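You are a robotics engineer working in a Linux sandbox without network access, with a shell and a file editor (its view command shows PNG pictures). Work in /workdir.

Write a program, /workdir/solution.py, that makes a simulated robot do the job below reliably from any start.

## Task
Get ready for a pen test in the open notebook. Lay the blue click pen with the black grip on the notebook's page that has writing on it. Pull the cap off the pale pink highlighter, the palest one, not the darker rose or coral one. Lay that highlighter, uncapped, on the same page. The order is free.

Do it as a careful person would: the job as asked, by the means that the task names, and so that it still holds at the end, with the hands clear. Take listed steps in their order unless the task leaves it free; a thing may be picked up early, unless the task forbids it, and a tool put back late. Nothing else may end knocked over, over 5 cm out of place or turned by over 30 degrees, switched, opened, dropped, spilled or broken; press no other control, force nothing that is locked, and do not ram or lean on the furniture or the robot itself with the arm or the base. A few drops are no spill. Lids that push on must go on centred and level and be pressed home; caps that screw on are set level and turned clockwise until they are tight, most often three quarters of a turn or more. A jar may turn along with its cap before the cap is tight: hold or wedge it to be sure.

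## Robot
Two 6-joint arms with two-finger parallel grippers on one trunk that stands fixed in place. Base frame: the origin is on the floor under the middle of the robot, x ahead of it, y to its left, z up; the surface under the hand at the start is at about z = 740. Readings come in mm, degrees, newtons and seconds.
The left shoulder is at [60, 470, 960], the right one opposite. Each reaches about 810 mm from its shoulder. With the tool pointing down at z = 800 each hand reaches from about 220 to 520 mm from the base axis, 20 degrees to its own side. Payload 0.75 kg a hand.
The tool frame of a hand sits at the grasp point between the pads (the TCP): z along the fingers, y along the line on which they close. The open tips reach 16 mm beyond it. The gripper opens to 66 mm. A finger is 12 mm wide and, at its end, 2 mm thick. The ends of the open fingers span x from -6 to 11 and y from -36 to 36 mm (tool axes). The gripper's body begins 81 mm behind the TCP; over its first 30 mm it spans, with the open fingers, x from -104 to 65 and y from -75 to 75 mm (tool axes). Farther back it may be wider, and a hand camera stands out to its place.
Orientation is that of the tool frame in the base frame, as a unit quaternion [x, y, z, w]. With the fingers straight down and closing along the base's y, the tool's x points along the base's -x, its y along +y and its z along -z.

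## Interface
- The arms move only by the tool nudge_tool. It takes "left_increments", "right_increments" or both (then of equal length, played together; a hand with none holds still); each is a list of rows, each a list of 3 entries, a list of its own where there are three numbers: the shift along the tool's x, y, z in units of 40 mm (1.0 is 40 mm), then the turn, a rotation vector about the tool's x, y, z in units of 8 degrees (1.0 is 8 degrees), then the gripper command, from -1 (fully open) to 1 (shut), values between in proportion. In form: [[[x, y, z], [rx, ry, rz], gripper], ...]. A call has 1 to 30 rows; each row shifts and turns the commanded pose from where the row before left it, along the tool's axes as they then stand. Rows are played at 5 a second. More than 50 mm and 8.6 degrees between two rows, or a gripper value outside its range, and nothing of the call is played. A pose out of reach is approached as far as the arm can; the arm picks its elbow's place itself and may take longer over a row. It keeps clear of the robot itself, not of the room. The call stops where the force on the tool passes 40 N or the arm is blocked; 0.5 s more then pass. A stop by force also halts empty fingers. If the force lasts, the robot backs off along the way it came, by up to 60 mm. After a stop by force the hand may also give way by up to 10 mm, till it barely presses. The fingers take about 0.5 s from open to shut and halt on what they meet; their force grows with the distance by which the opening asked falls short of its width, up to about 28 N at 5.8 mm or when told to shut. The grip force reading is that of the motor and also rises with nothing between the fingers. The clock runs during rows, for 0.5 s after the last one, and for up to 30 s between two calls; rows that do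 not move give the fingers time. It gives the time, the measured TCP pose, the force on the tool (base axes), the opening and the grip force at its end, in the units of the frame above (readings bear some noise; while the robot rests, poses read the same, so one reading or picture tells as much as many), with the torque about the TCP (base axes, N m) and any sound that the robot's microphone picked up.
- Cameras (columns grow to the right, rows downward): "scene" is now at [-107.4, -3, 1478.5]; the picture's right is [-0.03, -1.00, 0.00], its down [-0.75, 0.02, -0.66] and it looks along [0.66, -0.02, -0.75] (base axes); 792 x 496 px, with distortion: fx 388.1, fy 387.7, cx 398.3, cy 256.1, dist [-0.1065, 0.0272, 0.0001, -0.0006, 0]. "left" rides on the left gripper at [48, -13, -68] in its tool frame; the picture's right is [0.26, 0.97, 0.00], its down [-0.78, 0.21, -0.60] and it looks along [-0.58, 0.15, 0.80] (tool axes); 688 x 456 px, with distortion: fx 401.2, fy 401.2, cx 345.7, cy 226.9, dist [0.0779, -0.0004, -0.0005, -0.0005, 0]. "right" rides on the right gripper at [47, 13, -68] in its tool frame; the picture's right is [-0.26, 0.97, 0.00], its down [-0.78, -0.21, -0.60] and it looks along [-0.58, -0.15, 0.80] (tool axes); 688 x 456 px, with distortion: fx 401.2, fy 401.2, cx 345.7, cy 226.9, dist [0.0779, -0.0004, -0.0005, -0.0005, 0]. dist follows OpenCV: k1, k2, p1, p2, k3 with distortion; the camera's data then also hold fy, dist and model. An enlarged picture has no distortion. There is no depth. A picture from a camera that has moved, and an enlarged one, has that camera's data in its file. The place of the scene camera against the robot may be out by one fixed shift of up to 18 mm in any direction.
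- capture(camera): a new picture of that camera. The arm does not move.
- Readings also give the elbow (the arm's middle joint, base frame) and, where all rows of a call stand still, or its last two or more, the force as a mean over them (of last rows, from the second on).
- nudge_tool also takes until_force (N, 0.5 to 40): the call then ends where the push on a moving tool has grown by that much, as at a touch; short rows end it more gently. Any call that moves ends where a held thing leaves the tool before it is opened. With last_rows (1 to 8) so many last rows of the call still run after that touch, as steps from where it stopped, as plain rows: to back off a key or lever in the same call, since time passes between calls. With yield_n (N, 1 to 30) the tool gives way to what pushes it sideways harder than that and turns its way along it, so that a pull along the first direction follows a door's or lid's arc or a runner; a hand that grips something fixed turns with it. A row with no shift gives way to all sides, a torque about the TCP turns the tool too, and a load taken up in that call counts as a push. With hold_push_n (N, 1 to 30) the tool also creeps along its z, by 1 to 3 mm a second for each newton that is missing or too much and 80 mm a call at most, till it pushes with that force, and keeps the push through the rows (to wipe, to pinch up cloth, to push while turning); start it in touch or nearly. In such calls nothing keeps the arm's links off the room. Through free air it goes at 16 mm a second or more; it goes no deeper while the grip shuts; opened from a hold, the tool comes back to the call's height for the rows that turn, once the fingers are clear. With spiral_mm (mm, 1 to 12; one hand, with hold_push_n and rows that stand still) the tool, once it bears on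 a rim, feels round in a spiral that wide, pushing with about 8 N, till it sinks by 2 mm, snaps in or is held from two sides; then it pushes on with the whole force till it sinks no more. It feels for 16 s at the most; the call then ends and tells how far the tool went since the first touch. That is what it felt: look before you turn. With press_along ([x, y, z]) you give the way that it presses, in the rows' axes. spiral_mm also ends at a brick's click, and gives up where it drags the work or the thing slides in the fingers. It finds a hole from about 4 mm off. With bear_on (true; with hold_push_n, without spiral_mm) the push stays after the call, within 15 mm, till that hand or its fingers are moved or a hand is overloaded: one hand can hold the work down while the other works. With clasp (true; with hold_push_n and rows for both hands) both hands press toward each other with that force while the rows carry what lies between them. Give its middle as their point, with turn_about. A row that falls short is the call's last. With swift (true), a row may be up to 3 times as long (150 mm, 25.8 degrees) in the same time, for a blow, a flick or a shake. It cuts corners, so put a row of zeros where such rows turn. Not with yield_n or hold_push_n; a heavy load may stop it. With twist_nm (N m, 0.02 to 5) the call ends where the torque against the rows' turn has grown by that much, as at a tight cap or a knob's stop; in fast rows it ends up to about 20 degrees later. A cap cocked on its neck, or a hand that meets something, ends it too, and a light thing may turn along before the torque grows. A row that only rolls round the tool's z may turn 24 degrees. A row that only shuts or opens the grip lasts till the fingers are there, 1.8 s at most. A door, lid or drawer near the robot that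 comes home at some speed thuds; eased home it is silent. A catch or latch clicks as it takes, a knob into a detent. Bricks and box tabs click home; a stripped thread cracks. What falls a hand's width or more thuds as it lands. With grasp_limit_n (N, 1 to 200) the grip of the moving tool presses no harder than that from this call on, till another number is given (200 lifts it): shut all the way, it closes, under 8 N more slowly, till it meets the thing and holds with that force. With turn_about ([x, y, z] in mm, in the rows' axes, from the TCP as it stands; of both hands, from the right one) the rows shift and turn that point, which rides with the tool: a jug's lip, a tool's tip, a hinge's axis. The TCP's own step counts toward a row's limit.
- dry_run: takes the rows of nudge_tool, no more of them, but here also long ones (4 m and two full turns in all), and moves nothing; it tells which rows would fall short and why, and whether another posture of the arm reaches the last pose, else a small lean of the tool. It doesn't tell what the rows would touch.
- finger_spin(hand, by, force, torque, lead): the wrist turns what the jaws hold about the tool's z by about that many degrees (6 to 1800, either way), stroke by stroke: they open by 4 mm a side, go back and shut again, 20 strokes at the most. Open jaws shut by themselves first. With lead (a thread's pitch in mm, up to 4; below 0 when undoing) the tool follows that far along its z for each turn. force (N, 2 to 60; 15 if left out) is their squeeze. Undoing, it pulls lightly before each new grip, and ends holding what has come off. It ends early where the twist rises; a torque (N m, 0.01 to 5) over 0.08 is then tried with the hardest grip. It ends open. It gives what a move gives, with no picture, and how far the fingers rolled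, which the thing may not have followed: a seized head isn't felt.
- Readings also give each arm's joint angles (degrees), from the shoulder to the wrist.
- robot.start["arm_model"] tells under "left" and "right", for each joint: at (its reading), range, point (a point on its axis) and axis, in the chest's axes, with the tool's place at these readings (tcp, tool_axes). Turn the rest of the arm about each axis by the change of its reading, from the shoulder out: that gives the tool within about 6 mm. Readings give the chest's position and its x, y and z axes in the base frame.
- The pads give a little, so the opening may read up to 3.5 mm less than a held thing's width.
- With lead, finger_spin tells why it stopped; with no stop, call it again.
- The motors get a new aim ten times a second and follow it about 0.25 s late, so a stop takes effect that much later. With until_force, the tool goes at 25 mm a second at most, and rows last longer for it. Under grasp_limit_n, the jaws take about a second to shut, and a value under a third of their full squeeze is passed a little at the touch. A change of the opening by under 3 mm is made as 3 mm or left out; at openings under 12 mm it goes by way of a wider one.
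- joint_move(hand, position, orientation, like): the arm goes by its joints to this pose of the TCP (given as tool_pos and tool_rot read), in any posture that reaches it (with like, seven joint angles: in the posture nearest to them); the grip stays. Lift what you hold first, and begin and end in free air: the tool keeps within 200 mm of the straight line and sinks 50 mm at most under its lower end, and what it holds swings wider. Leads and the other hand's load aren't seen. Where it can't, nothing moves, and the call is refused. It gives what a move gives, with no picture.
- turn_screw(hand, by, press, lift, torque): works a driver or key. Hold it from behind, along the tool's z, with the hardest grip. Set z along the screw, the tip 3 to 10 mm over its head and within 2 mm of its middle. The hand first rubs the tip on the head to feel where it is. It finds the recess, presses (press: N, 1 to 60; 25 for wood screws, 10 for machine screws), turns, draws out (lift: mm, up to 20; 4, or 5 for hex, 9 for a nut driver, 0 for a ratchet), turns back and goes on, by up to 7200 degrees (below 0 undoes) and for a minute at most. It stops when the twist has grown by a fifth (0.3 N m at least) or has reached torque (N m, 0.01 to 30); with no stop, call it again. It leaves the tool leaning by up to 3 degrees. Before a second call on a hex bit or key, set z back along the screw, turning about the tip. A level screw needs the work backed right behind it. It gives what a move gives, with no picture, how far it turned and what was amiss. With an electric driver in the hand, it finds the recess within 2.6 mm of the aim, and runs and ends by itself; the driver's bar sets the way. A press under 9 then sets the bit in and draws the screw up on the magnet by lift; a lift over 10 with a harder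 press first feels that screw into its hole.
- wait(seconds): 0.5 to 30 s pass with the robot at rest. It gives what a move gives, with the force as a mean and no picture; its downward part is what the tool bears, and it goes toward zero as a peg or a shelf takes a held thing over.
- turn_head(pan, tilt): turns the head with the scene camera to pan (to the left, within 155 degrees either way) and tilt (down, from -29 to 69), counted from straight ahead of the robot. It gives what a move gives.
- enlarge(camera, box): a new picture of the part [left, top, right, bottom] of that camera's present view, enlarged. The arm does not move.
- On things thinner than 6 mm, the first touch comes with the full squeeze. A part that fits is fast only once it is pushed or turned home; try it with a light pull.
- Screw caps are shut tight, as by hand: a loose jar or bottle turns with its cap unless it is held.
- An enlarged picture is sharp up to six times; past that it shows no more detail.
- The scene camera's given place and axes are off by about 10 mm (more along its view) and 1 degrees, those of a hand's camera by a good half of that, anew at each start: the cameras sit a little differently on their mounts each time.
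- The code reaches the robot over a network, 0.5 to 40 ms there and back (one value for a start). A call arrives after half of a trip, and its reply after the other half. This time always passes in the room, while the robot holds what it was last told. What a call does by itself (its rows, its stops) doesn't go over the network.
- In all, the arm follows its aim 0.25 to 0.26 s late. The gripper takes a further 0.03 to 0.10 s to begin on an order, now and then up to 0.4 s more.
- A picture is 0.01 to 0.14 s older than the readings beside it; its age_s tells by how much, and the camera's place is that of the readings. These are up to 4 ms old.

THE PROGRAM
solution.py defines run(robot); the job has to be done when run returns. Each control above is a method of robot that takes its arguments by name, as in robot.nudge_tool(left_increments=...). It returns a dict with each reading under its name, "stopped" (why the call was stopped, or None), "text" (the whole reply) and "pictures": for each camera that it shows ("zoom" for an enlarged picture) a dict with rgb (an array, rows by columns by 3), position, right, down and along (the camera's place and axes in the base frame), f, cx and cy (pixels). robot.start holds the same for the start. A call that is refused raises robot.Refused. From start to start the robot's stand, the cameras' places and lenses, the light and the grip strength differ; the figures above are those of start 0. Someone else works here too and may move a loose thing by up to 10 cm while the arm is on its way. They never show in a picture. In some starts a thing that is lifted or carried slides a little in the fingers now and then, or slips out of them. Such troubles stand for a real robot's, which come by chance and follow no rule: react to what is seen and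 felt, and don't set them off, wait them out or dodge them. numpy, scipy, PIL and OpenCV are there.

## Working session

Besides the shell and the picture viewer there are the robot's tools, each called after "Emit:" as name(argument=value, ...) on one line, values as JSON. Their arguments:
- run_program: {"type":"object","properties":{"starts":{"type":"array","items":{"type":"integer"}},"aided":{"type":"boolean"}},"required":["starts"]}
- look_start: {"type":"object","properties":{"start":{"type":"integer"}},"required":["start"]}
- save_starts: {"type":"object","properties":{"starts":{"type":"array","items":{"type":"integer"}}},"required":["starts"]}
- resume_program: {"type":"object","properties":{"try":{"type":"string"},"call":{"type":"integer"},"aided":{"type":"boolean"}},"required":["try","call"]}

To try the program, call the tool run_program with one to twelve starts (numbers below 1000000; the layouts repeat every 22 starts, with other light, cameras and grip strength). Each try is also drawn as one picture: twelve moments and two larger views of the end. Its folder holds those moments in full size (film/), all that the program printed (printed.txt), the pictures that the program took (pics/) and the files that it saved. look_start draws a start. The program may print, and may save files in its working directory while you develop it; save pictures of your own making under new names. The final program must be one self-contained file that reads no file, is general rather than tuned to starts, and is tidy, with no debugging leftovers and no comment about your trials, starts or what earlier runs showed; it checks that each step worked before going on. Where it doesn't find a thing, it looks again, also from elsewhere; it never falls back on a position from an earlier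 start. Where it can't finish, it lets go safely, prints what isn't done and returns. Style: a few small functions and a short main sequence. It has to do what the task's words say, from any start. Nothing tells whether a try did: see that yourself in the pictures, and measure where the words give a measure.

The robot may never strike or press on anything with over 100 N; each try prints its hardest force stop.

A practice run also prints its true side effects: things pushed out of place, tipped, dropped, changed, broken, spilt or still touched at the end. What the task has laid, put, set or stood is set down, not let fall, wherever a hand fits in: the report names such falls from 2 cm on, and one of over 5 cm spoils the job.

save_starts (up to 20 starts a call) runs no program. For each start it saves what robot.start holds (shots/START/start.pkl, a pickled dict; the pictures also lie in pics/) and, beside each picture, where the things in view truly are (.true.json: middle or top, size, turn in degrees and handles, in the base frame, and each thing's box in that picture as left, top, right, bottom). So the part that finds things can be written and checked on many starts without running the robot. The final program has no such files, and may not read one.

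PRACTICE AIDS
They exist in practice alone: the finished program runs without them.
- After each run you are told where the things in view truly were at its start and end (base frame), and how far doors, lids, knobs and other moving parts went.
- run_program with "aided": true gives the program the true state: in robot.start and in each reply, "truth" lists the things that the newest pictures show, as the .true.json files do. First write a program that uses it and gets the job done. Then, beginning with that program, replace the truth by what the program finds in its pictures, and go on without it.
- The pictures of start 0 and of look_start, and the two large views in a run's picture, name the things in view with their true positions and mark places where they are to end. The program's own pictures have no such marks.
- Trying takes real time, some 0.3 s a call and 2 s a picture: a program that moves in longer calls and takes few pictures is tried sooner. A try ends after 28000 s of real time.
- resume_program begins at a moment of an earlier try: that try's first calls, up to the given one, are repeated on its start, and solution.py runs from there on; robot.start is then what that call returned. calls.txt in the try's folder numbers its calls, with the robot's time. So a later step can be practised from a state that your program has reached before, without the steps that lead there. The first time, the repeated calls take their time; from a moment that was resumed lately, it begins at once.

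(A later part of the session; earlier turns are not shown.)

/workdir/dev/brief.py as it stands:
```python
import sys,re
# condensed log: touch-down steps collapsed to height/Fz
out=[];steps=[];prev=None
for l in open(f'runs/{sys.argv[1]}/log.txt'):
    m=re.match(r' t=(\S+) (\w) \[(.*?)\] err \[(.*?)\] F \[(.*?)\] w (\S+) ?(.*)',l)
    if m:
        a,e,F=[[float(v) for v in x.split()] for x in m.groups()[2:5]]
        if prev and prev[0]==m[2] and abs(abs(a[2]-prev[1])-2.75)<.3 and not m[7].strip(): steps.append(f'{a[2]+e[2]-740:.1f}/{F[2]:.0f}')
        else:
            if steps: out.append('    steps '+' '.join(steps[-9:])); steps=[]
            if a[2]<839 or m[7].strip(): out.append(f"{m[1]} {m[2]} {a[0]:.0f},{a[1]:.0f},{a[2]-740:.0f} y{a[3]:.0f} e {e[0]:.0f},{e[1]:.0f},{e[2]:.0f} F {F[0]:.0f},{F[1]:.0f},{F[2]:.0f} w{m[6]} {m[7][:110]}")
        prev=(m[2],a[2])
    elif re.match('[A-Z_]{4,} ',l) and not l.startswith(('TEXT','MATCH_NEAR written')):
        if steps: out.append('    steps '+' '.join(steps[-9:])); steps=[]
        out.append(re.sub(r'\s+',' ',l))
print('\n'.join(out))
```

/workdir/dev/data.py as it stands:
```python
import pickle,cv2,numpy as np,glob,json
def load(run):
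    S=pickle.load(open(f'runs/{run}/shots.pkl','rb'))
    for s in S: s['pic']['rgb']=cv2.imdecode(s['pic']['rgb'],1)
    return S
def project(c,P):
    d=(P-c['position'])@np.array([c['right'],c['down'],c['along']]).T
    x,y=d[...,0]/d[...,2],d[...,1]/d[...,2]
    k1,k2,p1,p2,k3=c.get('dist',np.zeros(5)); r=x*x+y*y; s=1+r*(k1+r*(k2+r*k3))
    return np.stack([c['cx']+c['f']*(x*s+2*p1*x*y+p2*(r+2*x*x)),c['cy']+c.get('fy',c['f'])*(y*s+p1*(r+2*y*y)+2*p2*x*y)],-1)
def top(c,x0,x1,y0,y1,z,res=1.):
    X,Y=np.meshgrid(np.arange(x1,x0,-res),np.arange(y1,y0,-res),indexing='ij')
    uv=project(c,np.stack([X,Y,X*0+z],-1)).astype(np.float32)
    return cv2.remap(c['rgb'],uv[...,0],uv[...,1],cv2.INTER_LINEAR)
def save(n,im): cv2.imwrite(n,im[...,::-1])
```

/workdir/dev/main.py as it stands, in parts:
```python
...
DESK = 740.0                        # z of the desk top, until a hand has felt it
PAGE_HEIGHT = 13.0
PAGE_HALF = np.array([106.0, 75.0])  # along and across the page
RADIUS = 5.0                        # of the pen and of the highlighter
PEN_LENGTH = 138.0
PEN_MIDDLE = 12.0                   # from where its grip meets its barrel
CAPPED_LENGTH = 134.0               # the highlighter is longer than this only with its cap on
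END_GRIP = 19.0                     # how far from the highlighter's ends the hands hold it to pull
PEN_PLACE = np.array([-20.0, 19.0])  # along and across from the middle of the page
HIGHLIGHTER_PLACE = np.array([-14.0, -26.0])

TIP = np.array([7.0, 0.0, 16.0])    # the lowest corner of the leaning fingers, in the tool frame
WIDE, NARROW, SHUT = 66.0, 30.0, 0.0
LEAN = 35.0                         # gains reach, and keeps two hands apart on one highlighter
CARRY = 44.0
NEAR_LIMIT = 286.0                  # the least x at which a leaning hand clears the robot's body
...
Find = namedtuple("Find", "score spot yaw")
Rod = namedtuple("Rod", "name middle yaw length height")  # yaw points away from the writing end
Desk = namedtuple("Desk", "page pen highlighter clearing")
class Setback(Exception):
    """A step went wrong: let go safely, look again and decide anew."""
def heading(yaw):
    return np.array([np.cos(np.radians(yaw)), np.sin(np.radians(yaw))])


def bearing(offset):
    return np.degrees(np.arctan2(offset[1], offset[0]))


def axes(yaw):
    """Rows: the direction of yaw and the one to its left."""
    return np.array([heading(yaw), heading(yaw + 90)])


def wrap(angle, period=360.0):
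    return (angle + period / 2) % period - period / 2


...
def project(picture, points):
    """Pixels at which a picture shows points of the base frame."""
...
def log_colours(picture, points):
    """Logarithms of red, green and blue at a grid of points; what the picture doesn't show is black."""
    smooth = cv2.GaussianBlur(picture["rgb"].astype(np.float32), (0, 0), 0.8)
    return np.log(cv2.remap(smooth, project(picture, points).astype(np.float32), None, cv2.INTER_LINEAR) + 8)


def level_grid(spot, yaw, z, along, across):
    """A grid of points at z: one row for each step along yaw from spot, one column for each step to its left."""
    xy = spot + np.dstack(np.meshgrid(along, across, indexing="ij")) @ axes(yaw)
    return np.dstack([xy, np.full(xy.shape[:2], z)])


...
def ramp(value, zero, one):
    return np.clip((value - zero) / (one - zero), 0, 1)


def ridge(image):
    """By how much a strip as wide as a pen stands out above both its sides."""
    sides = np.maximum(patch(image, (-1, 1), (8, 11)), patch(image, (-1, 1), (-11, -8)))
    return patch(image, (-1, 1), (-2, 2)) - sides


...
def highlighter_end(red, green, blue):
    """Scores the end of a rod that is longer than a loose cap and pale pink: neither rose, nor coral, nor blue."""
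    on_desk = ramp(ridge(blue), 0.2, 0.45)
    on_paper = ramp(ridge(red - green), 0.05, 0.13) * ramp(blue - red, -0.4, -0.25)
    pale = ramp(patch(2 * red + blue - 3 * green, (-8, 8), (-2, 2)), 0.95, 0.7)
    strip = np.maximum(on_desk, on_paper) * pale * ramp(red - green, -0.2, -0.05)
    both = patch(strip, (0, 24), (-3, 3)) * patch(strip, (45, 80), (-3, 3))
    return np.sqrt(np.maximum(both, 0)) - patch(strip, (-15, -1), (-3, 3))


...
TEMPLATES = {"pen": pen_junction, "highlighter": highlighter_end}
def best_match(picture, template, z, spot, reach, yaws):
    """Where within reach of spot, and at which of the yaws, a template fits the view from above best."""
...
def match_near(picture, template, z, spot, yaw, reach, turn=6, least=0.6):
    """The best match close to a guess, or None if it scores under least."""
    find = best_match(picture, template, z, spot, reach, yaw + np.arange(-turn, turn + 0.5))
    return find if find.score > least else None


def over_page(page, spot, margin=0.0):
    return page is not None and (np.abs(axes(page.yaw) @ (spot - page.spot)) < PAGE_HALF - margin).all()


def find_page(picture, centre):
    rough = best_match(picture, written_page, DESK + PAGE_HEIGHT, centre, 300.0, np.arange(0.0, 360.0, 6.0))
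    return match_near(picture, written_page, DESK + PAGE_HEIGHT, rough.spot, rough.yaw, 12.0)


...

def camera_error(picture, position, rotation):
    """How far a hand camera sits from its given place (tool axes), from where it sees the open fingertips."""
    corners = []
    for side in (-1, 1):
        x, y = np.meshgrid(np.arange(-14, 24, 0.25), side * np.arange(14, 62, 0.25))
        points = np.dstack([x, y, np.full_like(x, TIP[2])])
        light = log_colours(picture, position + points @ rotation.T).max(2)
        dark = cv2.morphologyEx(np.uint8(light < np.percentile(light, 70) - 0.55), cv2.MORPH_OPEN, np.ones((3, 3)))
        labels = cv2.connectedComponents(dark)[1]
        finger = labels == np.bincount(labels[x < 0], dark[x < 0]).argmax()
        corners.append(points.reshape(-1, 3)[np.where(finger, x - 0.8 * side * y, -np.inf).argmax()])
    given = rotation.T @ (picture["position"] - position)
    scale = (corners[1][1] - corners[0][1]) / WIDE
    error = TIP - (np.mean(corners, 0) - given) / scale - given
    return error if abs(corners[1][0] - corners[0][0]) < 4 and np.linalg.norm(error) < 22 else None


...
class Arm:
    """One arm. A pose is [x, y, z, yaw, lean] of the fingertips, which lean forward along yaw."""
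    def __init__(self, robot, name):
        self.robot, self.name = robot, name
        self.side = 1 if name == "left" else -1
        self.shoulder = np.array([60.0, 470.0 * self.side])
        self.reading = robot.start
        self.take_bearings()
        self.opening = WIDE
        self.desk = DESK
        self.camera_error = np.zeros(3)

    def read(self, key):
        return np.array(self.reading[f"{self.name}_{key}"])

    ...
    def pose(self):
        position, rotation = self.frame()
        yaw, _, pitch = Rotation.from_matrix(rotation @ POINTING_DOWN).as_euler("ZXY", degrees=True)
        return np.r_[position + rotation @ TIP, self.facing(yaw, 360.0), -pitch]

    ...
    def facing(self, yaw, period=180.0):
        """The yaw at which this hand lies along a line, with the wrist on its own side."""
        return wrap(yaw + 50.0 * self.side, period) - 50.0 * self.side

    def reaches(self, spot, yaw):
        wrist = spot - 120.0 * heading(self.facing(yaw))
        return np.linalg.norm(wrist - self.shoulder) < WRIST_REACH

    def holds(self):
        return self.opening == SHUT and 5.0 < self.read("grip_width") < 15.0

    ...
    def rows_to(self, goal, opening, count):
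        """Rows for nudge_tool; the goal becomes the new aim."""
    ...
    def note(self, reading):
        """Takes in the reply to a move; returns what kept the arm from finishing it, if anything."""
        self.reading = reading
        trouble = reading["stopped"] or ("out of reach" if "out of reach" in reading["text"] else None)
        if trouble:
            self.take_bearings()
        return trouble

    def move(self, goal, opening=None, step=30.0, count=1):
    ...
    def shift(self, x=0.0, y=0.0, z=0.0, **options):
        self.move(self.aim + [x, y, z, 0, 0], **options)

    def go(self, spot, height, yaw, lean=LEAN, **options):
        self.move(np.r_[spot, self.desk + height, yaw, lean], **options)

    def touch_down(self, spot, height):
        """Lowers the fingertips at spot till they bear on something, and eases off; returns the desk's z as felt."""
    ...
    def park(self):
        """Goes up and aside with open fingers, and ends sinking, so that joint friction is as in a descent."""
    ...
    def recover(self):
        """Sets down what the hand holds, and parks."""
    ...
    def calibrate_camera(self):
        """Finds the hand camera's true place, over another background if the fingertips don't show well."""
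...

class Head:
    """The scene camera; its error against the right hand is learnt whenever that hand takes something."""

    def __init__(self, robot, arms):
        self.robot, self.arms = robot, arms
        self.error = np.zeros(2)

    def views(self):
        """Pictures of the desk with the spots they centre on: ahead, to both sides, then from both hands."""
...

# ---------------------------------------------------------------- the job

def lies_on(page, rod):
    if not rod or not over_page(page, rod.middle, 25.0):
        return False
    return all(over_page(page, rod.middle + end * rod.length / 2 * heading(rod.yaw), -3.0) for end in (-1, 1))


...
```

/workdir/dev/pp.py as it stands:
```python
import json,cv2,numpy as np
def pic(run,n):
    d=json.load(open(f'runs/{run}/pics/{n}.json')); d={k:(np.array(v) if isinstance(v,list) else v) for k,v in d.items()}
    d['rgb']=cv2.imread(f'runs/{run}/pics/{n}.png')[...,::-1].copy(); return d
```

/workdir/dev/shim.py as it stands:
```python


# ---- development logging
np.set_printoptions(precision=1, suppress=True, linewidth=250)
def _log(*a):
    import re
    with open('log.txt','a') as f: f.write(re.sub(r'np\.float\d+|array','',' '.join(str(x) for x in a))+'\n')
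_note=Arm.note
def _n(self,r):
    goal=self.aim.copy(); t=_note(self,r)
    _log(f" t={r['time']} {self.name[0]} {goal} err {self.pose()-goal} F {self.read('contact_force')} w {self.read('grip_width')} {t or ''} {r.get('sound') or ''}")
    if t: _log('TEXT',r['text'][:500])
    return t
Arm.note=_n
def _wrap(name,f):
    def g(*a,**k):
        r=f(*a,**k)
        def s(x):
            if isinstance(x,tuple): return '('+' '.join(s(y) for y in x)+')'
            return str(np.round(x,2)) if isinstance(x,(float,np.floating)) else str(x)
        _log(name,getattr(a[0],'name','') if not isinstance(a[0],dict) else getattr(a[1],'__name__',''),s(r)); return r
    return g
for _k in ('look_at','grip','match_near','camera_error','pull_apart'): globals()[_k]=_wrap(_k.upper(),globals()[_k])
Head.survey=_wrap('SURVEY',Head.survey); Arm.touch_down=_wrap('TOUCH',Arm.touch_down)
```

View /workdir/dev/o1.png

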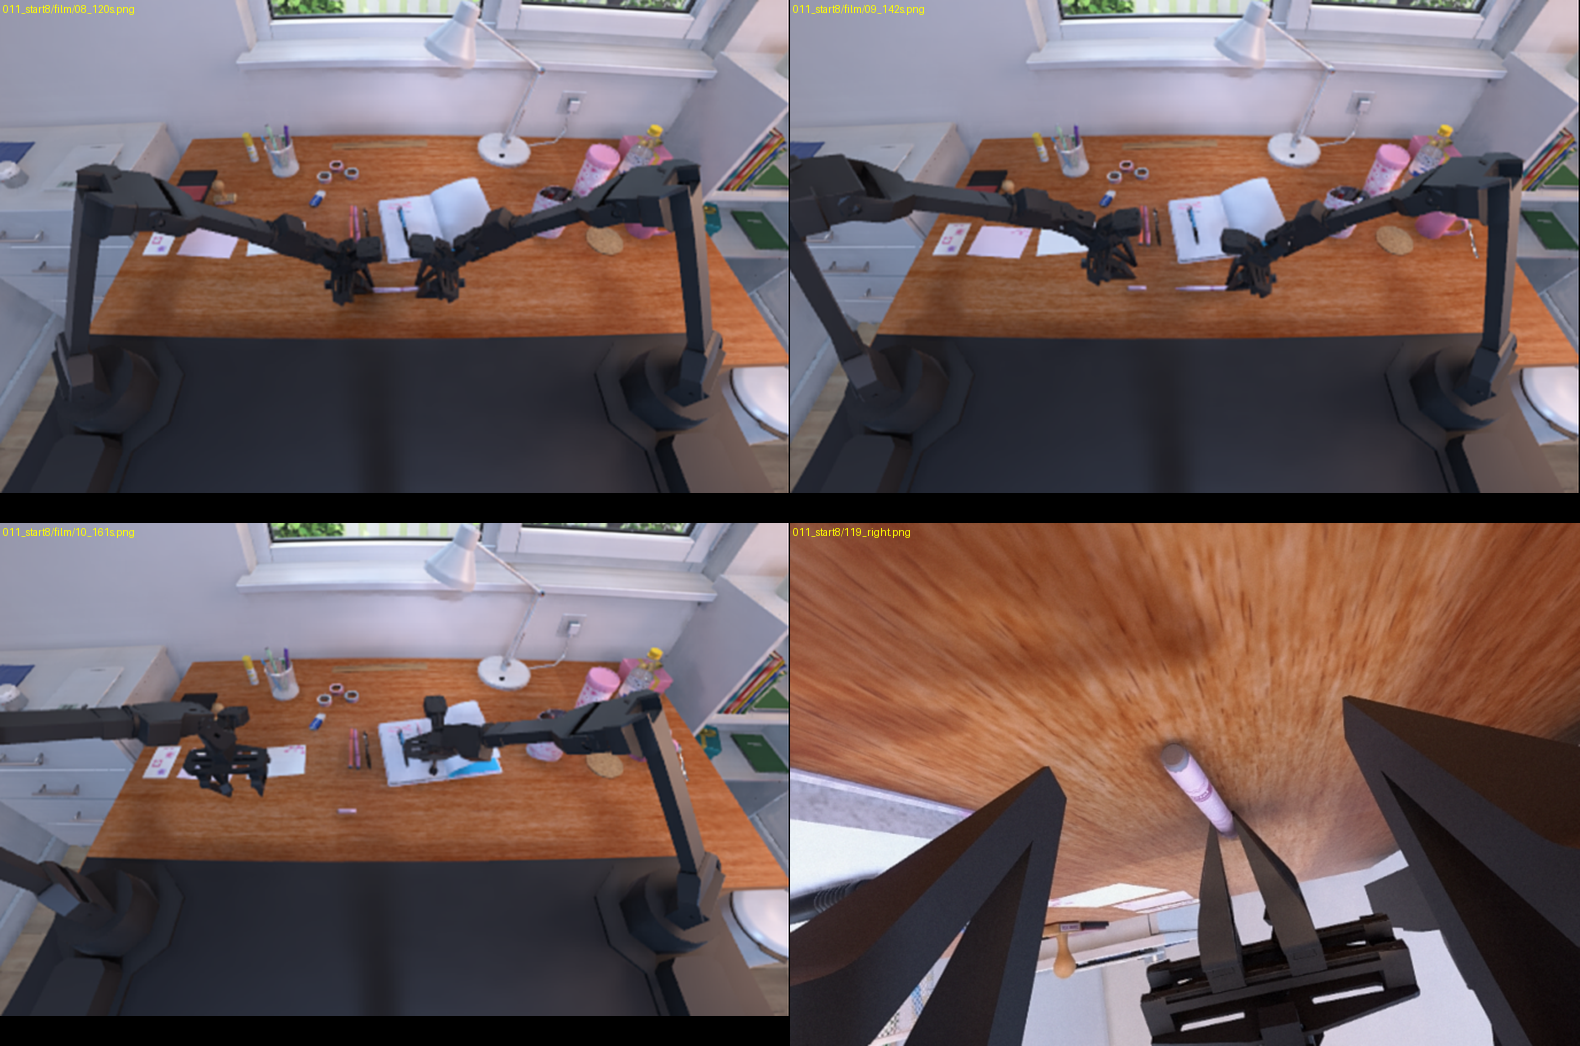

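```bash
cd /workdir && python3 dev/brief.py 011_start9 | tail -22 | cut -c1-170; ls runs/011_start9/pics | grep png | tail -8 | tr '\n' ' '; tail -n 60 runs/011_start9/log.txt | head -45 | cut -c1-150
```

```text
MATCH_NEAR highlighter_end (0.69 [ 492.6 -184. ] 17.0) 
MATCH_NEAR highlighter_end (0.71 [ 585.4 -156.1] 196.0) 
SURVEY ((0.98 [ 557.1 -109.9] 9.0) (pen [545.7 -99.9] 14.0 138.0 13.0) (highlighter [ 539. -170.1] -163.25 103.99 13.0) [368. -15.]) 
360.9 r 422,-205,86 y17 e -4,-3,-5 F -9,-7,5 w66.1  
MATCH_NEAR highlighter_end (0.82 [ 494.6 -163.8] 15.75) 
LOOK_AT right (highlighter [ 540.9 -150.8] -164.25 103.99 13.0) 
362.5 r 467,-172,37 y16 e -3,-4,-5 F -8,-8,7 w66.1  
MATCH_NEAR highlighter_end (0.76 [ 502.6 -154.6] 14.75) 
LOOK_AT right (highlighter [ 549. -142.4] -165.25 103.99 13.0) 
363.3 r 474,-162,37 y15 e -3,-2,-6 F -8,-10,4 w66.1  
MATCH_NEAR highlighter_end (0.8 [ 501.1 -153. ] 14.75) 
LOOK_AT right (highlighter [ 547.5 -140.8] -165.25 103.99 13.0) 
365.5 r 548,-141,37 y15 e -6,1,-8 F -12,-10,5 w30.0  
366.2 r 553,-142,37 y15 e -6,1,-8 F -13,-10,5 w30.0  
    steps 24.2/6 22.5/7 22.3/9 22.3/9 22.1/10 22.0/13 22.0/10 21.8/6 21.7/4
TOUCH right 748.98 
375.0 r 553,-141,29 y15 e -1,-1,-7 F -1,-2,3 w0.0  
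381.0 r 553,-141,29 y15 e -1,-1,-8 F 2,1,3 w30.0  
MATCH_NEAR pen_junction (0.93 [ 535.2 -103.9] 16.0) 
MATCH_NEAR highlighter_end (0.72 [ 510.1 -148.4] 24.0) 
MATCH_NEAR highlighter_end (0.7 [ 605.1 -106.1] 204.0) 
SURVEY ((0.98 [ 557.1 -109.9] 9.0) (pen [ 546.8 -100.6] 16.0 138.0 13.0) (highlighter [ 557.6 -127.3] -156.0 111.0 13.0) [368. -15.]) 
310_zoom.png 311_left.png 312_right.png 314_right.png 316_right.png 318_right.png 342_scene.png 343_zoom.png SURVEY  ((0.98 [ 557.1 -109.9] 9.0) (pen [545.7 -99.9] 14.0 138.0 13.0) (highlighter [463.6 509. ] -126.29 105.92 0.0) [368. -15.])
 t=330.2 l [ 536.3  608.1  807.  -126.3   35. ] err [-1.4 -3.8 -5.1  0.6  0.9] F [-26.3 -11.9   2. ] w 65.5  
MATCH_NEAR highlighter_end None
 t=332.1 l [ 536.3  608.1  807.  -126.3   35. ] err [-1.3 -3.5 -5.2  0.4  0.8] F [-26.4 -13.1   1.9] w 65.5  
 t=333.0 l [ 536.3  608.1  837.  -126.3   35. ] err [ -7.3  -5.1 -26.9  -0.1   2.8] F [-0.9 -1.4 -7.4] w 65.5  
 t=339.5 l [300. 290. 887.   0.   0.] err [-0.4  3.5 -3.  -0.3 -0.5] F [-8.3  7.6 -2.1] w 65.5  
 t=340.4 l [300. 290. 862.   0.   0.] err [ 2.6 -0.   2.5 -0.2 -0. ] F [ 1.2 -1.8  5.8] w 65.5  
 t=342.1 r [ 300.2 -289.8  869.6    0.1   -0.1] err [-0.6 -0.4 -0.8  0.   0. ] F [1.5 1.  6.5] w 66.1  
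 t=342.9 r [ 300.2 -289.8  869.6    0.1   -0.1] err [-0.6 -0.4 -0.8  0.   0. ] F [1.  1.2 6.7] w 66.1  
 t=343.6 r [ 300.  -290.   893.2    0.     0. ] err [ -4.9  -3.6 -13.6  -0.2  -1.5] F [  0.2   0.7 -10.4] w 66.1  
 t=344.5 r [ 300.  -290.   868.2    0.     0. ] err [-0.1 -0.  -2.2 -0.5 -0. ] F [2.  0.6 6.7] w 66.1  
MATCH_NEAR written_page (0.98 [ 557.1 -109.9] 9.0)
MATCH_NEAR pen_junction (0.94 [ 534.1 -102.8] 14.0)
MATCH_NEAR highlighter_end (0.73 [ 510.1 -158.3] 24.0)
MATCH_NEAR highlighter_end None
MATCH_NEAR highlighter_end (0.65 [544.  289.4] 82.0)
MATCH_NEAR highlighter_end None
MATCH_NEAR highlighter_end (0.76 [ 510.8 -153.8] 24.0)
MATCH_NEAR highlighter_end None
MATCH_NEAR highlighter_end (0.79 [438.9 469.1] 52.0)
MATCH_NEAR highlighter_end None
MATCH_NEAR highlighter_end (0.69 [ 492.6 -184. ] 17.0)
MATCH_NEAR highlighter_end (0.71 [ 585.4 -156.1] 196.0)
SURVEY  ((0.98 [ 557.1 -109.9] 9.0) (pen [545.7 -99.9] 14.0 138.0 13.0) (highlighter [ 539.  -170.1] -163.25 103.99 13.0) [368. -15.])
 t=360.9 r [ 422.2 -205.2  826.2   16.7   35. ] err [-4.5 -2.8 -5.1  0.  -5.9] F [-8.8 -6.7  5.1] w 66.1  
MATCH_NEAR highlighter_end (0.82 [ 494.6 -163.8] 15.75)
LOOK_AT right (highlighter [ 540.9 -150.8] -164.25 103.99 13.0)
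 t=362.5 r [ 466.8 -171.7  777.2   15.7   35. ] err [-3.  -4.1 -5.1 -0.2 -1.1] F [-8.1 -7.5  7.1] w 66.1  
MATCH_NEAR highlighter_end (0.76 [ 502.6 -154.6] 14.75)
LOOK_AT right (highlighter [ 549.  -142.4] -165.25 103.99 13.0)
 t=363.3 r [ 474.5 -162.   777.2   14.7   35. ] err [-3.3 -1.7 -5.9  0.3 -0.6] F [ -8.3 -10.3   3.8] w 66.1  
MATCH_NEAR highlighter_end (0.8 [ 501.1 -153. ] 14.75)
LOOK_AT right (highlighter [ 547.5 -140.8] -165.25 103.99 13.0)
 t=365.5 r [ 547.5 -140.8  777.2   14.7   35. ] err [-5.9  0.7 -8.4  0.6 -0.7] F [-11.8 -10.1   4.9] w 30.0  
 t=366.2 r [ 553.4 -141.5  777.2   14.7   35. ] err [-5.5  1.  -7.7  0.4 -0.6] F [-13.1  -9.8   5.3] w 30.0  
 t=366.9 r [ 553.2 -141.6  774.7   14.7   35. ] err [-5.6  0.9 -7.5  0.6 -0.7] F [-9.9 -8.1  6.2] w 30.0  
 t=367.6 r [ 553.2 -141.6  772.2   14.7   35. ] err [-5.9 -0.1 -8.   0.5 -0.9] F [-10.1  -7.3   5.5] w 30.0  
 t=368.4 r [ 553.3 -141.1  769.7   14.7   35. ] err [-5.9 -0.5 -7.2  0.5 -0.8] F [-10.9  -8.6   7.2] w 30.0  
 t=369.1 r [ 553.3 -141.1  767.2   14.7   35. ] err [-4.2  0.7 -4.9  0.4 -0.6] F [-11.9  -7.2   8.8] w 30.0  
 t=369.8 r [ 553.3 -141.1  764.7   14.7   35. ] err [-3.7  0.9 -2.4  0.3 -0.4] F [-9.1 -7.3  8.9] w 30.0  
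 t=370.5 r [ 553.3 -141.1  762.2   14.7   35. ] err [-3.   1.4 -0.1  0.3 -0.2] F [-10.1  -7.7  10.1] w 30.0  
 t=371.2 r [ 553.3 -141.1  759.7   14.7   35. ] err [-1.6  2.6  2.3  0.4  0.1] F [-12.4  -8.9  13.4] w 30.0  
 t=371.9 r [ 553.3 -141.1  762.7   14.7   35. ] err [-1.4  2.7 -0.7  0.4  0.1] F [-8.8 -5.7  9.7] w 30.0  
 t=372.7 r [ 553.3 -141.1  765.7   14.7   35. ] err [-1.4  2.7 -3.9  0.4  0. ] F [-5.4 -4.4  6.3] w 30.0  
 t=373.4 r [ 553.3 -141.1  768.7   14.7   35. ] err [-1.4  2.3 -7.   0.4 -0.2] F [-1.9 -0.5  3.5] w 30.0  
```

```bash
cd /workdir && python3 - <<'E'
import json,glob
f=sorted(glob.glob('shots/0/pics/*scene*.true.json'))[0]
d=json.load(open(f))
items=d if isinstance(d,list) else d.get('things',d)
for t in (items if isinstance(items,list) else items.items()):
    s=json.dumps(t)
    if 'pale pink' in s or 'blue wave' in s: print(s[:400])
E
cp dev/main.py dev/main_v1.py
python3 - <<'E'
s=open('/workdir/dev/main.py').read()
def rep(a,b,n=1):
    global s
    assert s.count(a)==n,(a,s.count(a))
    s=s.replace(a,b)
rep('''CAPPED_LENGTH = 134.0               # the highlighter is longer than this only with its cap on
END_GRIP = 19.0                     # how far from the highlighter's ends the hands hold it to pull
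PEN_PLACE = np.array([-20.0, 19.0])  # along and across from the middle of the page
HIGHLIGHTER_PLACE = np.array([-14.0, -26.0])
''','''BARE_LENGTH = 127.0                 # of the highlighter without its cap
CAPPED_LENGTH = 143.0
END_GRIP = 24.0                     # how far from the highlighter's ends the hands hold it to pull
PLACES = {"pen": np.array([-22.0, 20.0]), "highlighter": np.array([-22.0, -26.0])}  # from the page's middle
WORK_AREA = np.array([440.0, 0.0]), 290.0  # centre and radius of what the hands can reach
''')
rep('''    on_desk = ramp(ridge(blue), 0.2, 0.45)
    on_paper = ramp(ridge(red - green), 0.05, 0.13) * ramp(blue - red, -0.4, -0.25)
''','''    on_desk = ramp(ridge(blue), 0.2, 0.45) * ramp(ridge(blue - red), 0.1, 0.25)
    on_paper = ramp(ridge(red - green), 0.02, 0.07) * ramp(blue - red, -0.4, -0.25)
''')
open('/workdir/dev/main.py','w').write(s)
E
cat dev/t6.py dev/t7.py | head -70
```

```text
{"name": "blue wave pen", "centre": [365.0, 1.0, 745.0], "size": [12.0, 10.0, 128.0], "yaw": -90.0, "tilt": 89, "foot_top_z": [739.0, 751.0], "box": [385, 289, 390, 338]}
{"name": "pale pink highlighter", "centre": [408.0, 100.0, 745.0], "size": [10.0, 10.0, 125.0], "yaw": -90.0, "tilt": 90, "foot_top_z": [740.0, 751.0], "box": [341, 276, 347, 311]}
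{"name": "pale pink highlighter cap", "centre": [351.0, 100.0, 745.0], "size": [11.0, 11.0, 42.0], "yaw": -90.0, "tilt": 90, "foot_top_z": [740.0, 751.0], "box": [339, 310, 345, 328]}
{"name": "blue wave pen clip", "centre": [409.0, 6.0, 747.0], "moves": "turns", "axis": [-0.01, 0.37, -0.93], "pivot": [420.0, 6.0, 746.0], "now": -0.0, "shut_open": [0.0, 12.0], "box": [383, 288, 385, 307]}
{"name": "blue wave pen button", "centre": [434.0, 0.0, 744.0], "moves": "slides", "axis": [-1.0, 0.0, 0.01], "now": -0.0, "shut_open": [0.0, 5.0]}
import sys,glob; sys.path.insert(0,'dev')
from data import load; from pp import pic
exec(open('dev/main.py').read())
np.set_printoptions(precision=1,suppress=True,linewidth=200)
def fr(r,h): return np.array(r[h+'_tool_pos']),Rotation.from_quat(r[h+'_tool_rot']).as_matrix()
c=np.array([455.,0])
for s in (0,1,6,17,20):
    o=[]
    for x in load(f'007_start{s}'):
        h=x['arm']; T=x['truth']
        if x['tag']=='cal' and h=='right': E=camera_error(x['pic'],*fr(x['reading'],h))
        if x['tag'] in('pen65','pen32'):
            p,R=fr(x['reading'],h); P=dict(x['pic']); P['position']=P['position']+R@E; m=np.array(T['blue wave pen']['centre'][:2])-[9,0]
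            f=match_near(P,pen_junction,745,m,0,40,12,0); o.append(f"{f.score:.2f} {f.spot-m}")
        if x['tag'] in('survey0','survey2'):
            f=best_match(x['pic'],pen_junction,745,c,330,np.arange(0,360,6.)); g=match_near(x['pic'],pen_junction,745,f.spot+55*heading(f.yaw),f.yaw+180,15,6,0)
            o.append(f"S {f.score:.2f} y{f.yaw} rev {g.score:.2f}")
    print(s,' | '.join(o))
for n in sorted(glob.glob('runs/010_start2/pics/*right.png'))[2:5]:
    P=pic('010_start2',n.split('/')[-1][:-4]); f=match_near(P,pen_junction,745,np.array([295.,8]),-3,28,8,0); print(f)
import sys,glob; sys.path.insert(0,'dev')
from data import load,save; from pp import pic
exec(open('dev/main.py').read())
np.set_printoptions(precision=2,suppress=True,linewidth=200)
V=[]
for s in (0,1,6,17,20):
    for x in load(f'007_start{s}'):
        if x['tag'] in('pen32',): V.append((x['pic'],np.array(x['truth']['blue wave pen']['centre'][:2])))
for n in sorted(glob.glob('runs/010_start2/pics/*right.png'))[2:4]: V.append((pic('010_start2',n.split('/')[-1][:-4]),np.array([310.,12])))
T=[]
for P,c in V:
    v=log_colours(P,level_grid(c,0,745,np.arange(-60,100.),np.arange(-25,25.))); r,g,b=cv2.split(v)
    barrel = ramp(ridge(b-r), 0.1, 0.3) * ramp(b-r, 0.1, 0.3) * ramp(b, 3.6, 4.1); grip = ramp(ridge(-np.maximum(r,b)), 0.15, 0.5)
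    T.append(np.hstack([np.exp(v)-8,np.dstack([grip*255,barrel*255,barrel*0])])[::-1,::-1])
    j=(b-r)[75:105].mean(0).argmax(); print('b-r',(b-r)[30:120:7,j],'\n  b',b[30:120:7,j])
save('pics/t7.png',cv2.resize(np.hstack(T),None,fx=2.2,fy=2.2).clip(0,255).astype('u1'))
```

```bash
cd /workdir && python3 - <<'E'
s=open('/workdir/dev/main.py').read()
def rep(a,b,n=1):
    global s
    assert s.count(a)==n,(a,s.count(a))
    s=s.replace(a,b)
def between(a,b,new):
    global s
    i=s.index(a); j=s.index(b,i) if b else len(s)
    s=s[:i]+new+s[j:]
rep('BARE_LENGTH = 127.0 ','BARE_LENGTH = 125.0 ')
rep('CAPPED_LENGTH = 143.0\n','CAPPED_LENGTH = 142.0\n')
between('def find_page(','def camera_error(','''def find_page(picture):
    rough = best_match(picture, written_page, DESK + PAGE_HEIGHT, *WORK_AREA, np.arange(0.0, 360.0, 6.0))
    return match_near(picture, written_page, DESK + PAGE_HEIGHT, rough.spot, rough.yaw, 12.0, least=0.7)


def find_rod(name, picture, page):
    """The pen or the highlighter, on the desk or on the page; None if the picture doesn't show it."""
    template = TEMPLATES[name]
    rough = best_match(picture, template, DESK + RADIUS, *WORK_AREA, np.arange(0.0, 360.0, 6.0))
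    inner = rough.spot + (0.0 if name == "pen" else 60.0) * heading(rough.yaw)
    height = PAGE_HEIGHT if over_page(page, inner) else 0.0
    z = DESK + height + RADIUS
    first = match_near(picture, template, z, rough.spot, rough.yaw, 25.0, least=0.7 if name == "pen" else 0.6)
    if not first:
        return None
    if name == "pen":
        return Rod(name, first.spot + PEN_MIDDLE * heading(first.yaw), first.yaw, PEN_LENGTH, height)
    second = Find(0.0, first.spot + BARE_LENGTH * heading(first.yaw), first.yaw + 180)
    if not height:  # on the page, the other end may merge with the pink writing
        second = match_near(picture, template, z, second.spot, second.yaw, 35.0)
    if not second:
        return None
    # A darker band is printed round the barrel near its rear end.
    nib, rear = sorted((first, second), key=lambda end: -log_colours(
        picture, level_grid(end.spot, end.yaw, z, np.arange(28.0, 42.0), np.arange(-2.0, 3.0)))[..., 1].mean())
    span = rear.spot - nib.spot
    return Rod(name, nib.spot + span / 2, bearing(span), np.linalg.norm(span), height)


''')
rep('''        self.desk = DESK
        self.camera_error''','''        self.desk = DESK
        self.twist = 0.0  # by how much the hand's yaw reads more than it is
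        self.camera_error''')
rep('''        self.move(np.r_[spot, self.desk + height, yaw, lean], **options)''','''        self.move(np.r_[spot, self.desk + height, yaw + self.twist, lean], **options)''')
between('class Head:','# ---------------------------------------------------------------- the job','''class Job:
    """The robot's two arms and its head, and what has been learnt so far."""

    def __init__(self, robot):
        self.robot = robot
        self.arms = self.left, self.right = Arm(robot, "left"), Arm(robot, "right")
        self.head_error = np.zeros(2)  # of the scene camera against the right hand
        self.cap = "on"                # "unsure" once a pull has begun, "off" once it has been felt to work

    def views(self):
        """Pictures of the desk: from the head, ahead and to both sides, then from each hand."""
        for pan in (0, 20, -20):
            self.robot.turn_head(pan=pan, tilt=52)
            whole = self.robot.capture(camera="scene")["pictures"]["scene"]
            area = level_grid(470.0 * heading(pan), pan, DESK, [-280.0, 280.0], [-260.0, 260.0])
            corners = np.clip(project(whole, area).reshape(-1, 2), 0, whole["rgb"].shape[1::-1])
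            box = [int(value) for value in (*corners.min(0), *corners.max(0))]
            zoom = self.robot.enlarge(camera="scene", box=box)["pictures"]["zoom"]
            yield {**zoom, "position": zoom["position"] + np.r_[self.head_error, 0.0]}
        for arm in self.arms:
            with suppress(Setback):
                arm.go([280.0, 110.0 * arm.side], 200.0, 0.0, 0.0)
            picture = arm.picture()
            arm.park()
            yield picture

    def survey(self):
        page = pen = highlighter = clearing = None
        for picture in self.views():
            clearing = clearing or best_match(picture, bare_desk, DESK, np.array([340.0, -15.0]), 28.0, [-90.0])
            page = page or find_page(picture)
            pen = pen or find_rod("pen", picture, page)
            highlighter = highlighter or find_rod("highlighter", picture, page)
            if page and pen and highlighter:
                break
        return Desk(page, pen, highlighter, clearing.spot)


# ---------------------------------------------------------------- handling

def look_at(arm, rod, close):
    """Measures a rod anew with the hand camera, from behind the end or mark that faces the wrist."""
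    yaw = arm.facing(rod.yaw)
    lead, mark_yaw = (PEN_MIDDLE, rod.yaw) if rod.name == "pen" else (rod.length / 2, yaw)
    mark = rod.middle - lead * heading(mark_yaw)
    spot = mark - (25.0 if close else 70.0) * heading(yaw)
    if close:
        spot[0] = max(spot[0], NEAR_LIMIT + np.clip(mark[0] + 12.0 - NEAR_LIMIT, 0.0, 14.0))
        arm.go(spot, rod.height + 21.0, yaw, opening=WIDE, step=15.0)
    else:
        # Near the robot the hand stands more upright, or the robot's body would block its camera.
        spot[0] = max(spot[0], NEAR_LIMIT - 30.0)
        arm.go(spot, rod.height + 70.0, yaw, LEAN * ramp(spot[0], NEAR_LIMIT - 30.0, NEAR_LIMIT + 14.0))
    seen = match_near(arm.picture(), TEMPLATES[rod.name], arm.desk + rod.height + RADIUS, mark, mark_yaw,
                      28.0 if close else 60.0, turn=15, least=0.4)
    if not seen:
        raise Setback(f"the {rod.name} is not where it was seen")
    arm.twist, tips = seen.yaw - mark_yaw, arm.pose()[:2]
    # From this low a viewpoint, a mark on the rod's top seems to lie a little beyond its true place.
    mark = tips + axes(arm.twist) @ (seen.spot - tips) - 4.0 * heading(yaw)
    return rod._replace(middle=mark + lead * heading(mark_yaw))


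def straddle(arm, rod, lead):
    """Sets the half-open fingertips down on both sides of a rod, about lead behind its middle."""
    for _ in range(3):
        guess, rod = rod, look_at(arm, rod, close=True)
        if np.linalg.norm(rod.middle - guess.middle) < 10.0:
            break
    yaw = arm.facing(rod.yaw)
    if heading(yaw)[0] > 0.3:
        lead = min(lead, (rod.middle[0] - NEAR_LIMIT) / heading(yaw)[0])
    spot = rod.middle - lead * heading(yaw)
    arm.go(spot, rod.height + 21.0, yaw, opening=NARROW, step=10.0, count=3)
    arm.desk = np.clip(arm.touch_down(spot, rod.height), DESK - 8.0, DESK + 8.0)
    return rod


def grip(arm, rod, lead):
    """Shuts the fingers on a rod, about lead behind its middle; returns the rod as measured and the true lead."""
    expected, rod = arm.desk, straddle(arm, rod, lead)
    if abs(arm.desk - expected) > 2.5:  # what the camera measured rests on the desk's height
        arm.shift(z=arm.desk + rod.height + CARRY - arm.aim[2], step=10.0)
        rod = straddle(arm, rod, lead)
    arm.shift(opening=SHUT, count=4)
    if not arm.holds():
        raise Setback(f"the {arm.name} hand missed the {rod.name}")
    return rod, (rod.middle - arm.pose()[:2]) @ heading(arm.facing(rod.yaw))


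def carry(arm, lead, middle, yaw, height):
    """Brings the held rod's middle to a spot and sets it down there, still holding it."""
    spot = middle - lead * heading(yaw)
    arm.shift(z=arm.desk + CARRY + 10.0 - arm.aim[2], step=10.0)
    arm.go(spot, CARRY, yaw, step=15.0)
    arm.go(spot, height + 23.0, yaw, step=10.0)
    arm.touch_down(spot, height)


def release(arm):
    arm.shift(opening=NARROW, count=6)
    arm.park()


def place_for(name, page):
    return page.spot + PLACES[name] @ axes(page.yaw)


def lay_on_page(right, name, lead, page):
    carry(right, lead, place_for(name, page), right.facing(page.yaw), PAGE_HEIGHT)
    release(right)


def bring_to_clearing(arm, desk, rod):
    """Lays a rod crosswise where both hands reach it."""
    _, lead = grip(arm, look_at(arm, rod, close=False), 0.0)
    carry(arm, lead, desk.clearing, arm.facing(90.0), 0.0)
    release(arm)


def move_to_page(job, desk, rod):
    """Lays a rod on the page with the right hand, the only one that reaches it."""
    right = job.right
    if not right.reaches(rod.middle, rod.yaw):
        return bring_to_clearing(job.left, desk, rod)
    seen = look_at(right, rod, close=False)
    if np.linalg.norm(seen.middle - rod.middle) > 20.0:
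        # Either the rod has been moved or the scene camera is off: a new survey tells which.
        right.park()
        desk = job.survey()
        rod = getattr(desk, rod.name)
        if not rod or not desk.page:
            raise Setback(f"the {seen.name} or the page has gone out of sight")
        seen = look_at(right, rod, close=False)
    seen, lead = grip(right, seen, 0.0)
    error = seen.middle - rod.middle
    job.head_error += error
    lay_on_page(right, rod.name, lead, desk.page._replace(spot=desk.page.spot + error))


def move_both(job, outward, upward, count):
    rows = {f"{arm.name}_increments": arm.rows_to(arm.aim + [0, outward * arm.side, upward, 0, 0], SHUT, count)
            for arm in job.arms}
    reading = job.robot.nudge_tool(**rows)
    for arm in job.arms:
        arm.note(reading)
    if not all(arm.holds() for arm in job.arms):
        raise Setback("the highlighter slipped out of a hand")


def pull_apart(job):
    """Two hands that have parted by more than the cap's depth, and both still hold, have pulled it off."""
    def gap():
        return job.left.pose()[1] - job.right.pose()[1]

    job.cap = "unsure"
    move_both(job, 0.0, 20.0, 3)
    before = gap()
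    for _ in range(8):
        move_both(job, 15.0, 0.0, 5)
        if gap() > before + 65.0:
            job.cap = "off"
            return
    raise Setback("the cap did not come off")


def uncap(job, desk, rod):
    """Turns the highlighter crosswise, pulls its cap off with both hands, and lays down cap and highlighter."""
    left, right = job.arms
    rod = rod._replace(length=CAPPED_LENGTH)
    wanted = CAPPED_LENGTH / 2 - END_GRIP
    if not left.reaches(rod.middle - wanted * heading(left.facing(rod.yaw)), rod.yaw):
        return bring_to_clearing(right, desk, rod)
    left_has_cap = abs(wrap(rod.yaw - left.facing(rod.yaw))) < 90.0
    rod, lead = grip(left, look_at(left, rod, close=False), wanted)
    carry(left, lead, desk.clearing, -90.0, 0.0)
    if lead < wanted - 7.0:
        return release(left)  # its end was too near the robot to be gripped; from here it can be
    rod = rod._replace(middle=desk.clearing, yaw=-90.0, height=0.0)
    _, lead = grip(right, look_at(right, rod, close=False), wanted)
    pull_apart(job)
    left.touch_down(left.pose()[:2], 0.0)
    release(left)
    if left_has_cap:
        lay_on_page(right, rod.name, lead - (CAPPED_LENGTH - BARE_LENGTH) / 2, desk.page)
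    else:
        right.touch_down(right.pose()[:2], 0.0)
        release(right)


''')
between('def lies_on(',None,'''def spine(rod):
    """Spots along a rod, from end to end."""
    return rod.middle + np.linspace(-0.5, 0.5, 40)[:, None] * rod.length * heading(rod.yaw)


def distance(rod, other):
    return np.linalg.norm(spine(rod)[:, None] - spine(other), axis=2).min()


def lies_on(page, rod):
    """Whether a rod lies on the page from end to end, with its middle well inside and not far up it."""
    if not page or not rod:
        return False
    along, across = axes(page.yaw) @ (rod.middle - page.spot)
    return along < 25.0 and abs(across) < PAGE_HALF[1] - 25.0 and over_page(page, spine(rod), -8.0)


def open_steps(job, desk):
    """What a survey shows to be still undone, each with its action and the rod to do it to."""
    page, pen, highlighter, _ = desk
    pen_laid, highlighter_laid = lies_on(page, pen), lies_on(page, highlighter)
    if pen_laid and highlighter_laid:
        highlighter_laid = distance(pen, highlighter) > RADIUS
    elif pen_laid:
        room = Rod("highlighter", place_for("highlighter", page), page.yaw, BARE_LENGTH, PAGE_HEIGHT)
        pen_laid = distance(pen, room) > 22.0
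    looks_bare = highlighter and highlighter.length < (BARE_LENGTH + CAPPED_LENGTH) / 2
    steps = {}
    if not pen_laid:
        steps["lay the pen on the page"] = move_to_page, pen
    if job.cap == "on" or (job.cap == "unsure" and not looks_bare):
        steps["uncap the highlighter and lay it on the page"] = uncap, highlighter
    elif not highlighter_laid:
        steps["lay the highlighter on the page"] = move_to_page, highlighter
    return steps


def run(robot):
    job, tries = Job(robot), Counter()
    for arm in job.arms:
        arm.park()
        arm.calibrate_camera()
    while True:
        desk = job.survey()
        steps = open_steps(job, desk)
        step = next((name for name, (_, rod) in steps.items() if desk.page and rod and tries[name] < 6), None)
        if not step:
            break
        tries[step] += 1
        action, rod = steps[step]
        try:
            action(job, desk, rod)
        except Setback as setback:
            print(f"{step}: {setback}")
            for arm in job.arms:
                arm.recover()
    print("Not done: " + "; ".join(steps) if steps else "Done.")
''')
rep('''    return page is not None and (np.abs(axes(page.yaw) @ (spot - page.spot)) < PAGE_HALF - margin).all()''',
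'''    return page is not None and (np.abs((spots - page.spot) @ axes(page.yaw).T) < PAGE_HALF - margin).all()''')
rep('def over_page(page, spot, margin=0.0)','def over_page(page, spots, margin=0.0)')
open('/workdir/dev/main.py','w').write(s)
t=open('/workdir/dev/shim.py').read()
t=t.replace("Head.survey=_wrap('SURVEY',Head.survey)","Job.survey=_wrap('SURVEY',Job.survey)")
open('/workdir/dev/shim.py','w').write(t)
E
cat > dev/t9.py <<'E'
# survey detection on all saved zoom pictures
import sys,glob; sys.path.insert(0,'dev')
from pp import pic
from multiprocessing import Pool
exec(open('dev/main.py').read())
cv2.setNumThreads(1)
np.set_printoptions(precision=0,suppress=True,linewidth=200)
def one(f):
    r=f.split('/')[1]; n=f.split('/')[-1][:-4]; p=pic(r,n); pg=find_page(p)
    o=f'{r[:3]}s{r[9:]} {n} '+(f'pg {pg.score:.2f} ' if pg else 'pg None ')
    for name in TEMPLATES:
        sc=best_match(p,TEMPLATES[name],DESK+5,*WORK_AREA,np.arange(0,360,6.)).score
        rod=find_rod(name,p,pg)
        o+=f'| {sc:.2f} '
        if rod:
            o+=f'{rod.middle} y{rod.yaw:.0f} L{rod.length:.0f} '
            if rod.height: o+=f'page{axes(pg.yaw)@(rod.middle-pg.spot)} {lies_on(pg,rod)}'
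    return o
fs=sorted(sum([glob.glob(a) for a in sys.argv[1:]],[]))
with Pool(8) as P: print('\n'.join(P.map(one,fs)))
E
nproc; time python3 dev/t9.py 'runs/01[01]*/pics/*zoom.png'
```

```text
2
010s2 012_zoom pg 0.99 | 0.99 [307.  -1.] y0 L138 | 0.97 [339. 101.] y-1 L145 
010s2 052_zoom pg 0.97 | 0.96 [504. -23.] y18 L138 page[-16.  27.] True| 0.97 [339. 101.] y-1 L145 
010s2 158_zoom pg 0.97 | 0.95 [503. -19.] y16 L138 page[-16.  28.] True| 0.93 [502. -70.] y-162 L125 page[-24. -22.] True
011s3 012_zoom pg 0.99 | 0.99 [389.   6.] y1 L138 | 0.96 [418. 107.] y1 L143 
011s3 064_zoom pg 0.99 | 0.84 [582. -15.] y16 L138 page[-18.  24.] True| 0.96 [418. 107.] y1 L143 
011s3 178_zoom pg 0.99 | 0.84 [582. -13.] y15 L138 page[-17.  24.] True| 0.84 [598. -53.] y-161 L125 page[ -8. -18.] True
011s3 181_zoom pg 0.98 | 0.88 [578.  -5.] y13 L138 page[-16.  24.] True| 0.82 [597. -45.] y-160 L125 page[ -4. -18.] True
011s3 184_zoom pg 0.99 | 0.85 [582. -19.] y14 L138 page[-18.  25.] True| 0.88 [602. -59.] y-161 L125 page[ -6. -18.] True
011s3 200_zoom pg 0.98 | 0.84 [582. -13.] y15 L138 page[-17.  24.] True| 0.84 [598. -53.] y-161 L125 page[ -8. -18.] True
011s3 203_zoom pg 0.98 | 0.85 [577.  -6.] y13 L138 page[-17.  24.] True| 0.86 [598. -45.] y-160 L125 page[ -3. -18.] True
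011s3 206_zoom pg 0.99 | 0.86 [582. -19.] y13 L138 page[-18.  25.] True| 0.87 [602. -59.] y-161 L125 page[ -6. -18.] True
011s4 012_zoom pg 0.99 | 0.99 [327. -27.] y0 L138 | 0.97 [357.  73.] y1 L142 
011s4 022_zoom pg 0.99 | 0.99 [327. -27.] y0 L138 | 0.97 [357.  73.] y1 L142 
011s4 073_zoom pg 0.98 | 0.94 [524. -52.] y18 L138 page[-13.  23.] True| 0.97 [357.  73.] y1 L142 
011s4 182_zoom pg 0.98 | 0.96 [524. -52.] y19 L138 page[-13.  22.] True| 0.94 [ 537. -101.] y-161 L125 page[ -9. -29.] True
011s5 012_zoom pg 0.99 | 0.99 [314.  -8.] y-1 L138 | 0.97 [345.  93.] y-1 L143 
011s5 060_zoom pg 0.98 | 0.90 [510. -39.] y10 L138 page[-14.  21.] True| 0.97 [345.  93.] y-1 L143 
011s5 174_zoom pg 0.98 | 0.89 [509. -41.] y9 L138 page[-14.  22.] True| 0.96 [535. -89.] y-169 L125 page[  4. -30.] True
011s7 012_zoom pg 0.98 | 0.99 [314. -59.] y-1 L138 | 0.92 [347.  43.] y-1 L145 
011s7 059_zoom pg 0.96 | 0.92 [524. -89.] y16 L138 page[-10.  20.] True| 0.92 [347.  43.] y-1 L144 
011s7 165_zoom pg 0.96 | 0.92 [523. -88.] y15 L138 page[-10.  21.] True| 0.93 [ 534. -135.] y-163 L125 page[ -7. -28.] True
011s8 012_zoom pg 0.99 | 0.99 [332.  15.] y-1 L138 | 0.97 [364. 117.] y1 L148 
011s8 069_zoom pg 0.98 | 0.89 [553. -17.] y8 L138 page[-2. 20.] True| 0.97 [364. 118.] y-0 L148 
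011s8 185_zoom pg 0.98 | 0.90 [552. -18.] y8 L138 page[-1. 21.] True| 0.90 [587. -70.] y-170 L125 page[ 26. -36.] False
011s9 012_zoom pg 0.99 | 0.99 [326. -55.] y-1 L138 | 0.97 [358.  47.] y-1 L144 
011s9 070_zoom pg 0.98 | 0.91 [535. -90.] y17 L138 page[-9. 10.] True| 0.97 [358.  47.] y-1 L144 
011s9 182_zoom pg 0.98 | 0.89 [534. -89.] y15 L138 page[-9. 11.] True| 0.88 [ 548. -125.] y-156 L125 page[ -1. -27.] True
011s9 185_zoom pg 0.87 | 0.90 [535. -94.] y16 L138 page[ -6. -10.] True| 0.85 [ 548. -129.] y25 L125 page[-15.  26.] True
011s9 188_zoom pg 0.98 | 0.90 [535. -85.] y15 L138 page[-9. 12.] True| 0.87 [ 549. -120.] y25 L125 page[ -1. -25.] True
011s9 199_zoom pg 0.98 | 0.90 [534. -89.] y16 L138 page[-9. 11.] True| 0.91 [ 548. -125.] y-156 L125 page[ -1. -27.] True
011s9 202_zoom pg 0.87 | 0.89 [534. -94.] y14 L138 page[ -5. -10.] True| 0.85 [ 548. -129.] y25 L125 page[-16.  27.] True
011s9 205_zoom pg 0.98 | 0.90 [535. -85.] y15 L138 page[-9. 12.] True| 0.87 [ 550. -120.] y25 L125 page[  0. -25.] True
011s9 219_zoom pg 0.98 | 0.89 [534. -89.] y16 L138 page[-8. 11.] True| 0.87 [ 548. -125.] y-155 L125 page[  0. -26.] True
011s9 222_zoom pg 0.87 | 0.88 [534. -94.] y14 L138 page[ -5. -10.] True| 0.85 [ 548. -129.] y25 L125 page[-16.  27.] True
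011s9 225_zoom pg 0.98 | 0.91 [535. -85.] y15 L138 page[-9. 12.] True| 0.86 [ 551. -119.] y-155 L125 page[  1. -24.] True
011s9 241_zoom pg 0.98 | 0.89 [534. -89.] y15 L138 page[-9. 11.] True| 0.88 [ 549. -125.] y-156 L125 page[ -0. -26.] True
011s9 244_zoom pg 0.87 | 0.89 [534. -94.] y14 L138 page[ -5. -11.] True| 0.85 [ 549. -129.] y-155 L125 page[-17.  25.] True
011s9 247_zoom pg 0.98 | 0.89 [535. -85.] y15 L138 page[-9. 12.] True| 0.85 [ 550. -120.] y25 L125 page[  0. -25.] True
011s9 262_zoom pg 0.98 | 0.89 [534. -89.] y16 L138 page[-9. 11.] True| 0.90 [ 548. -125.] y-155 L125 page[ -1. -26.] True
011s9 265_zoom pg 0.87 | 0.89 [534. -94.] y14 L138 page[ -5. -10.] True| 0.86 [ 549. -129.] y-155 L125 page[-17.  26.] True
011s9 268_zoom pg 0.98 | 0.91 [535. -85.] y15 L138 page[-9. 12.] True| 0.88 [ 551. -119.] y-155 L125 page[  1. -24.] True
011s9 283_zoom pg 0.98 | 0.88 [534. -90.] y15 L138 page[-10.  11.] True| 0.90 [ 548. -125.] y-155 L125 page[ -1. -27.] True
011s9 286_zoom pg 0.87 | 0.90 [534. -94.] y14 L138 page[ -5. -10.] True| 0.87 [ 549. -129.] y-155 L125 page[-17.  26.] True
011s9 289_zoom pg 0.98 | 0.90 [535. -85.] y15 L138 page[-9. 12.] True| 0.87 [ 549. -120.] y25 L125 page[ -1. -25.] True
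011s9 304_zoom pg 0.98 | 0.88 [534. -90.] y15 L138 page[-9. 11.] True| 0.90 [ 548. -125.] y-155 L125 page[  0. -26.] True
011s9 307_zoom pg 0.87 | 0.89 [534. -94.] y14 L138 page[ -5. -11.] True| 0.86 [ 549. -129.] y-155 L125 page[-17.  25.] True
011s9 310_zoom pg 0.98 | 0.90 [535. -85.] y15 L138 page[-9. 12.] True| 0.89 [ 549. -120.] y25 L125 page[ -1. -25.] True
011s9 343_zoom pg 0.98 | 0.86 [534. -89.] y15 L138 page[-10.  11.] True| 0.88 [ 548. -115.] y-155 L125 page[  1. -17.] True
real	3m59.112s
user	7m39.399s
sys	0m5.497s
```

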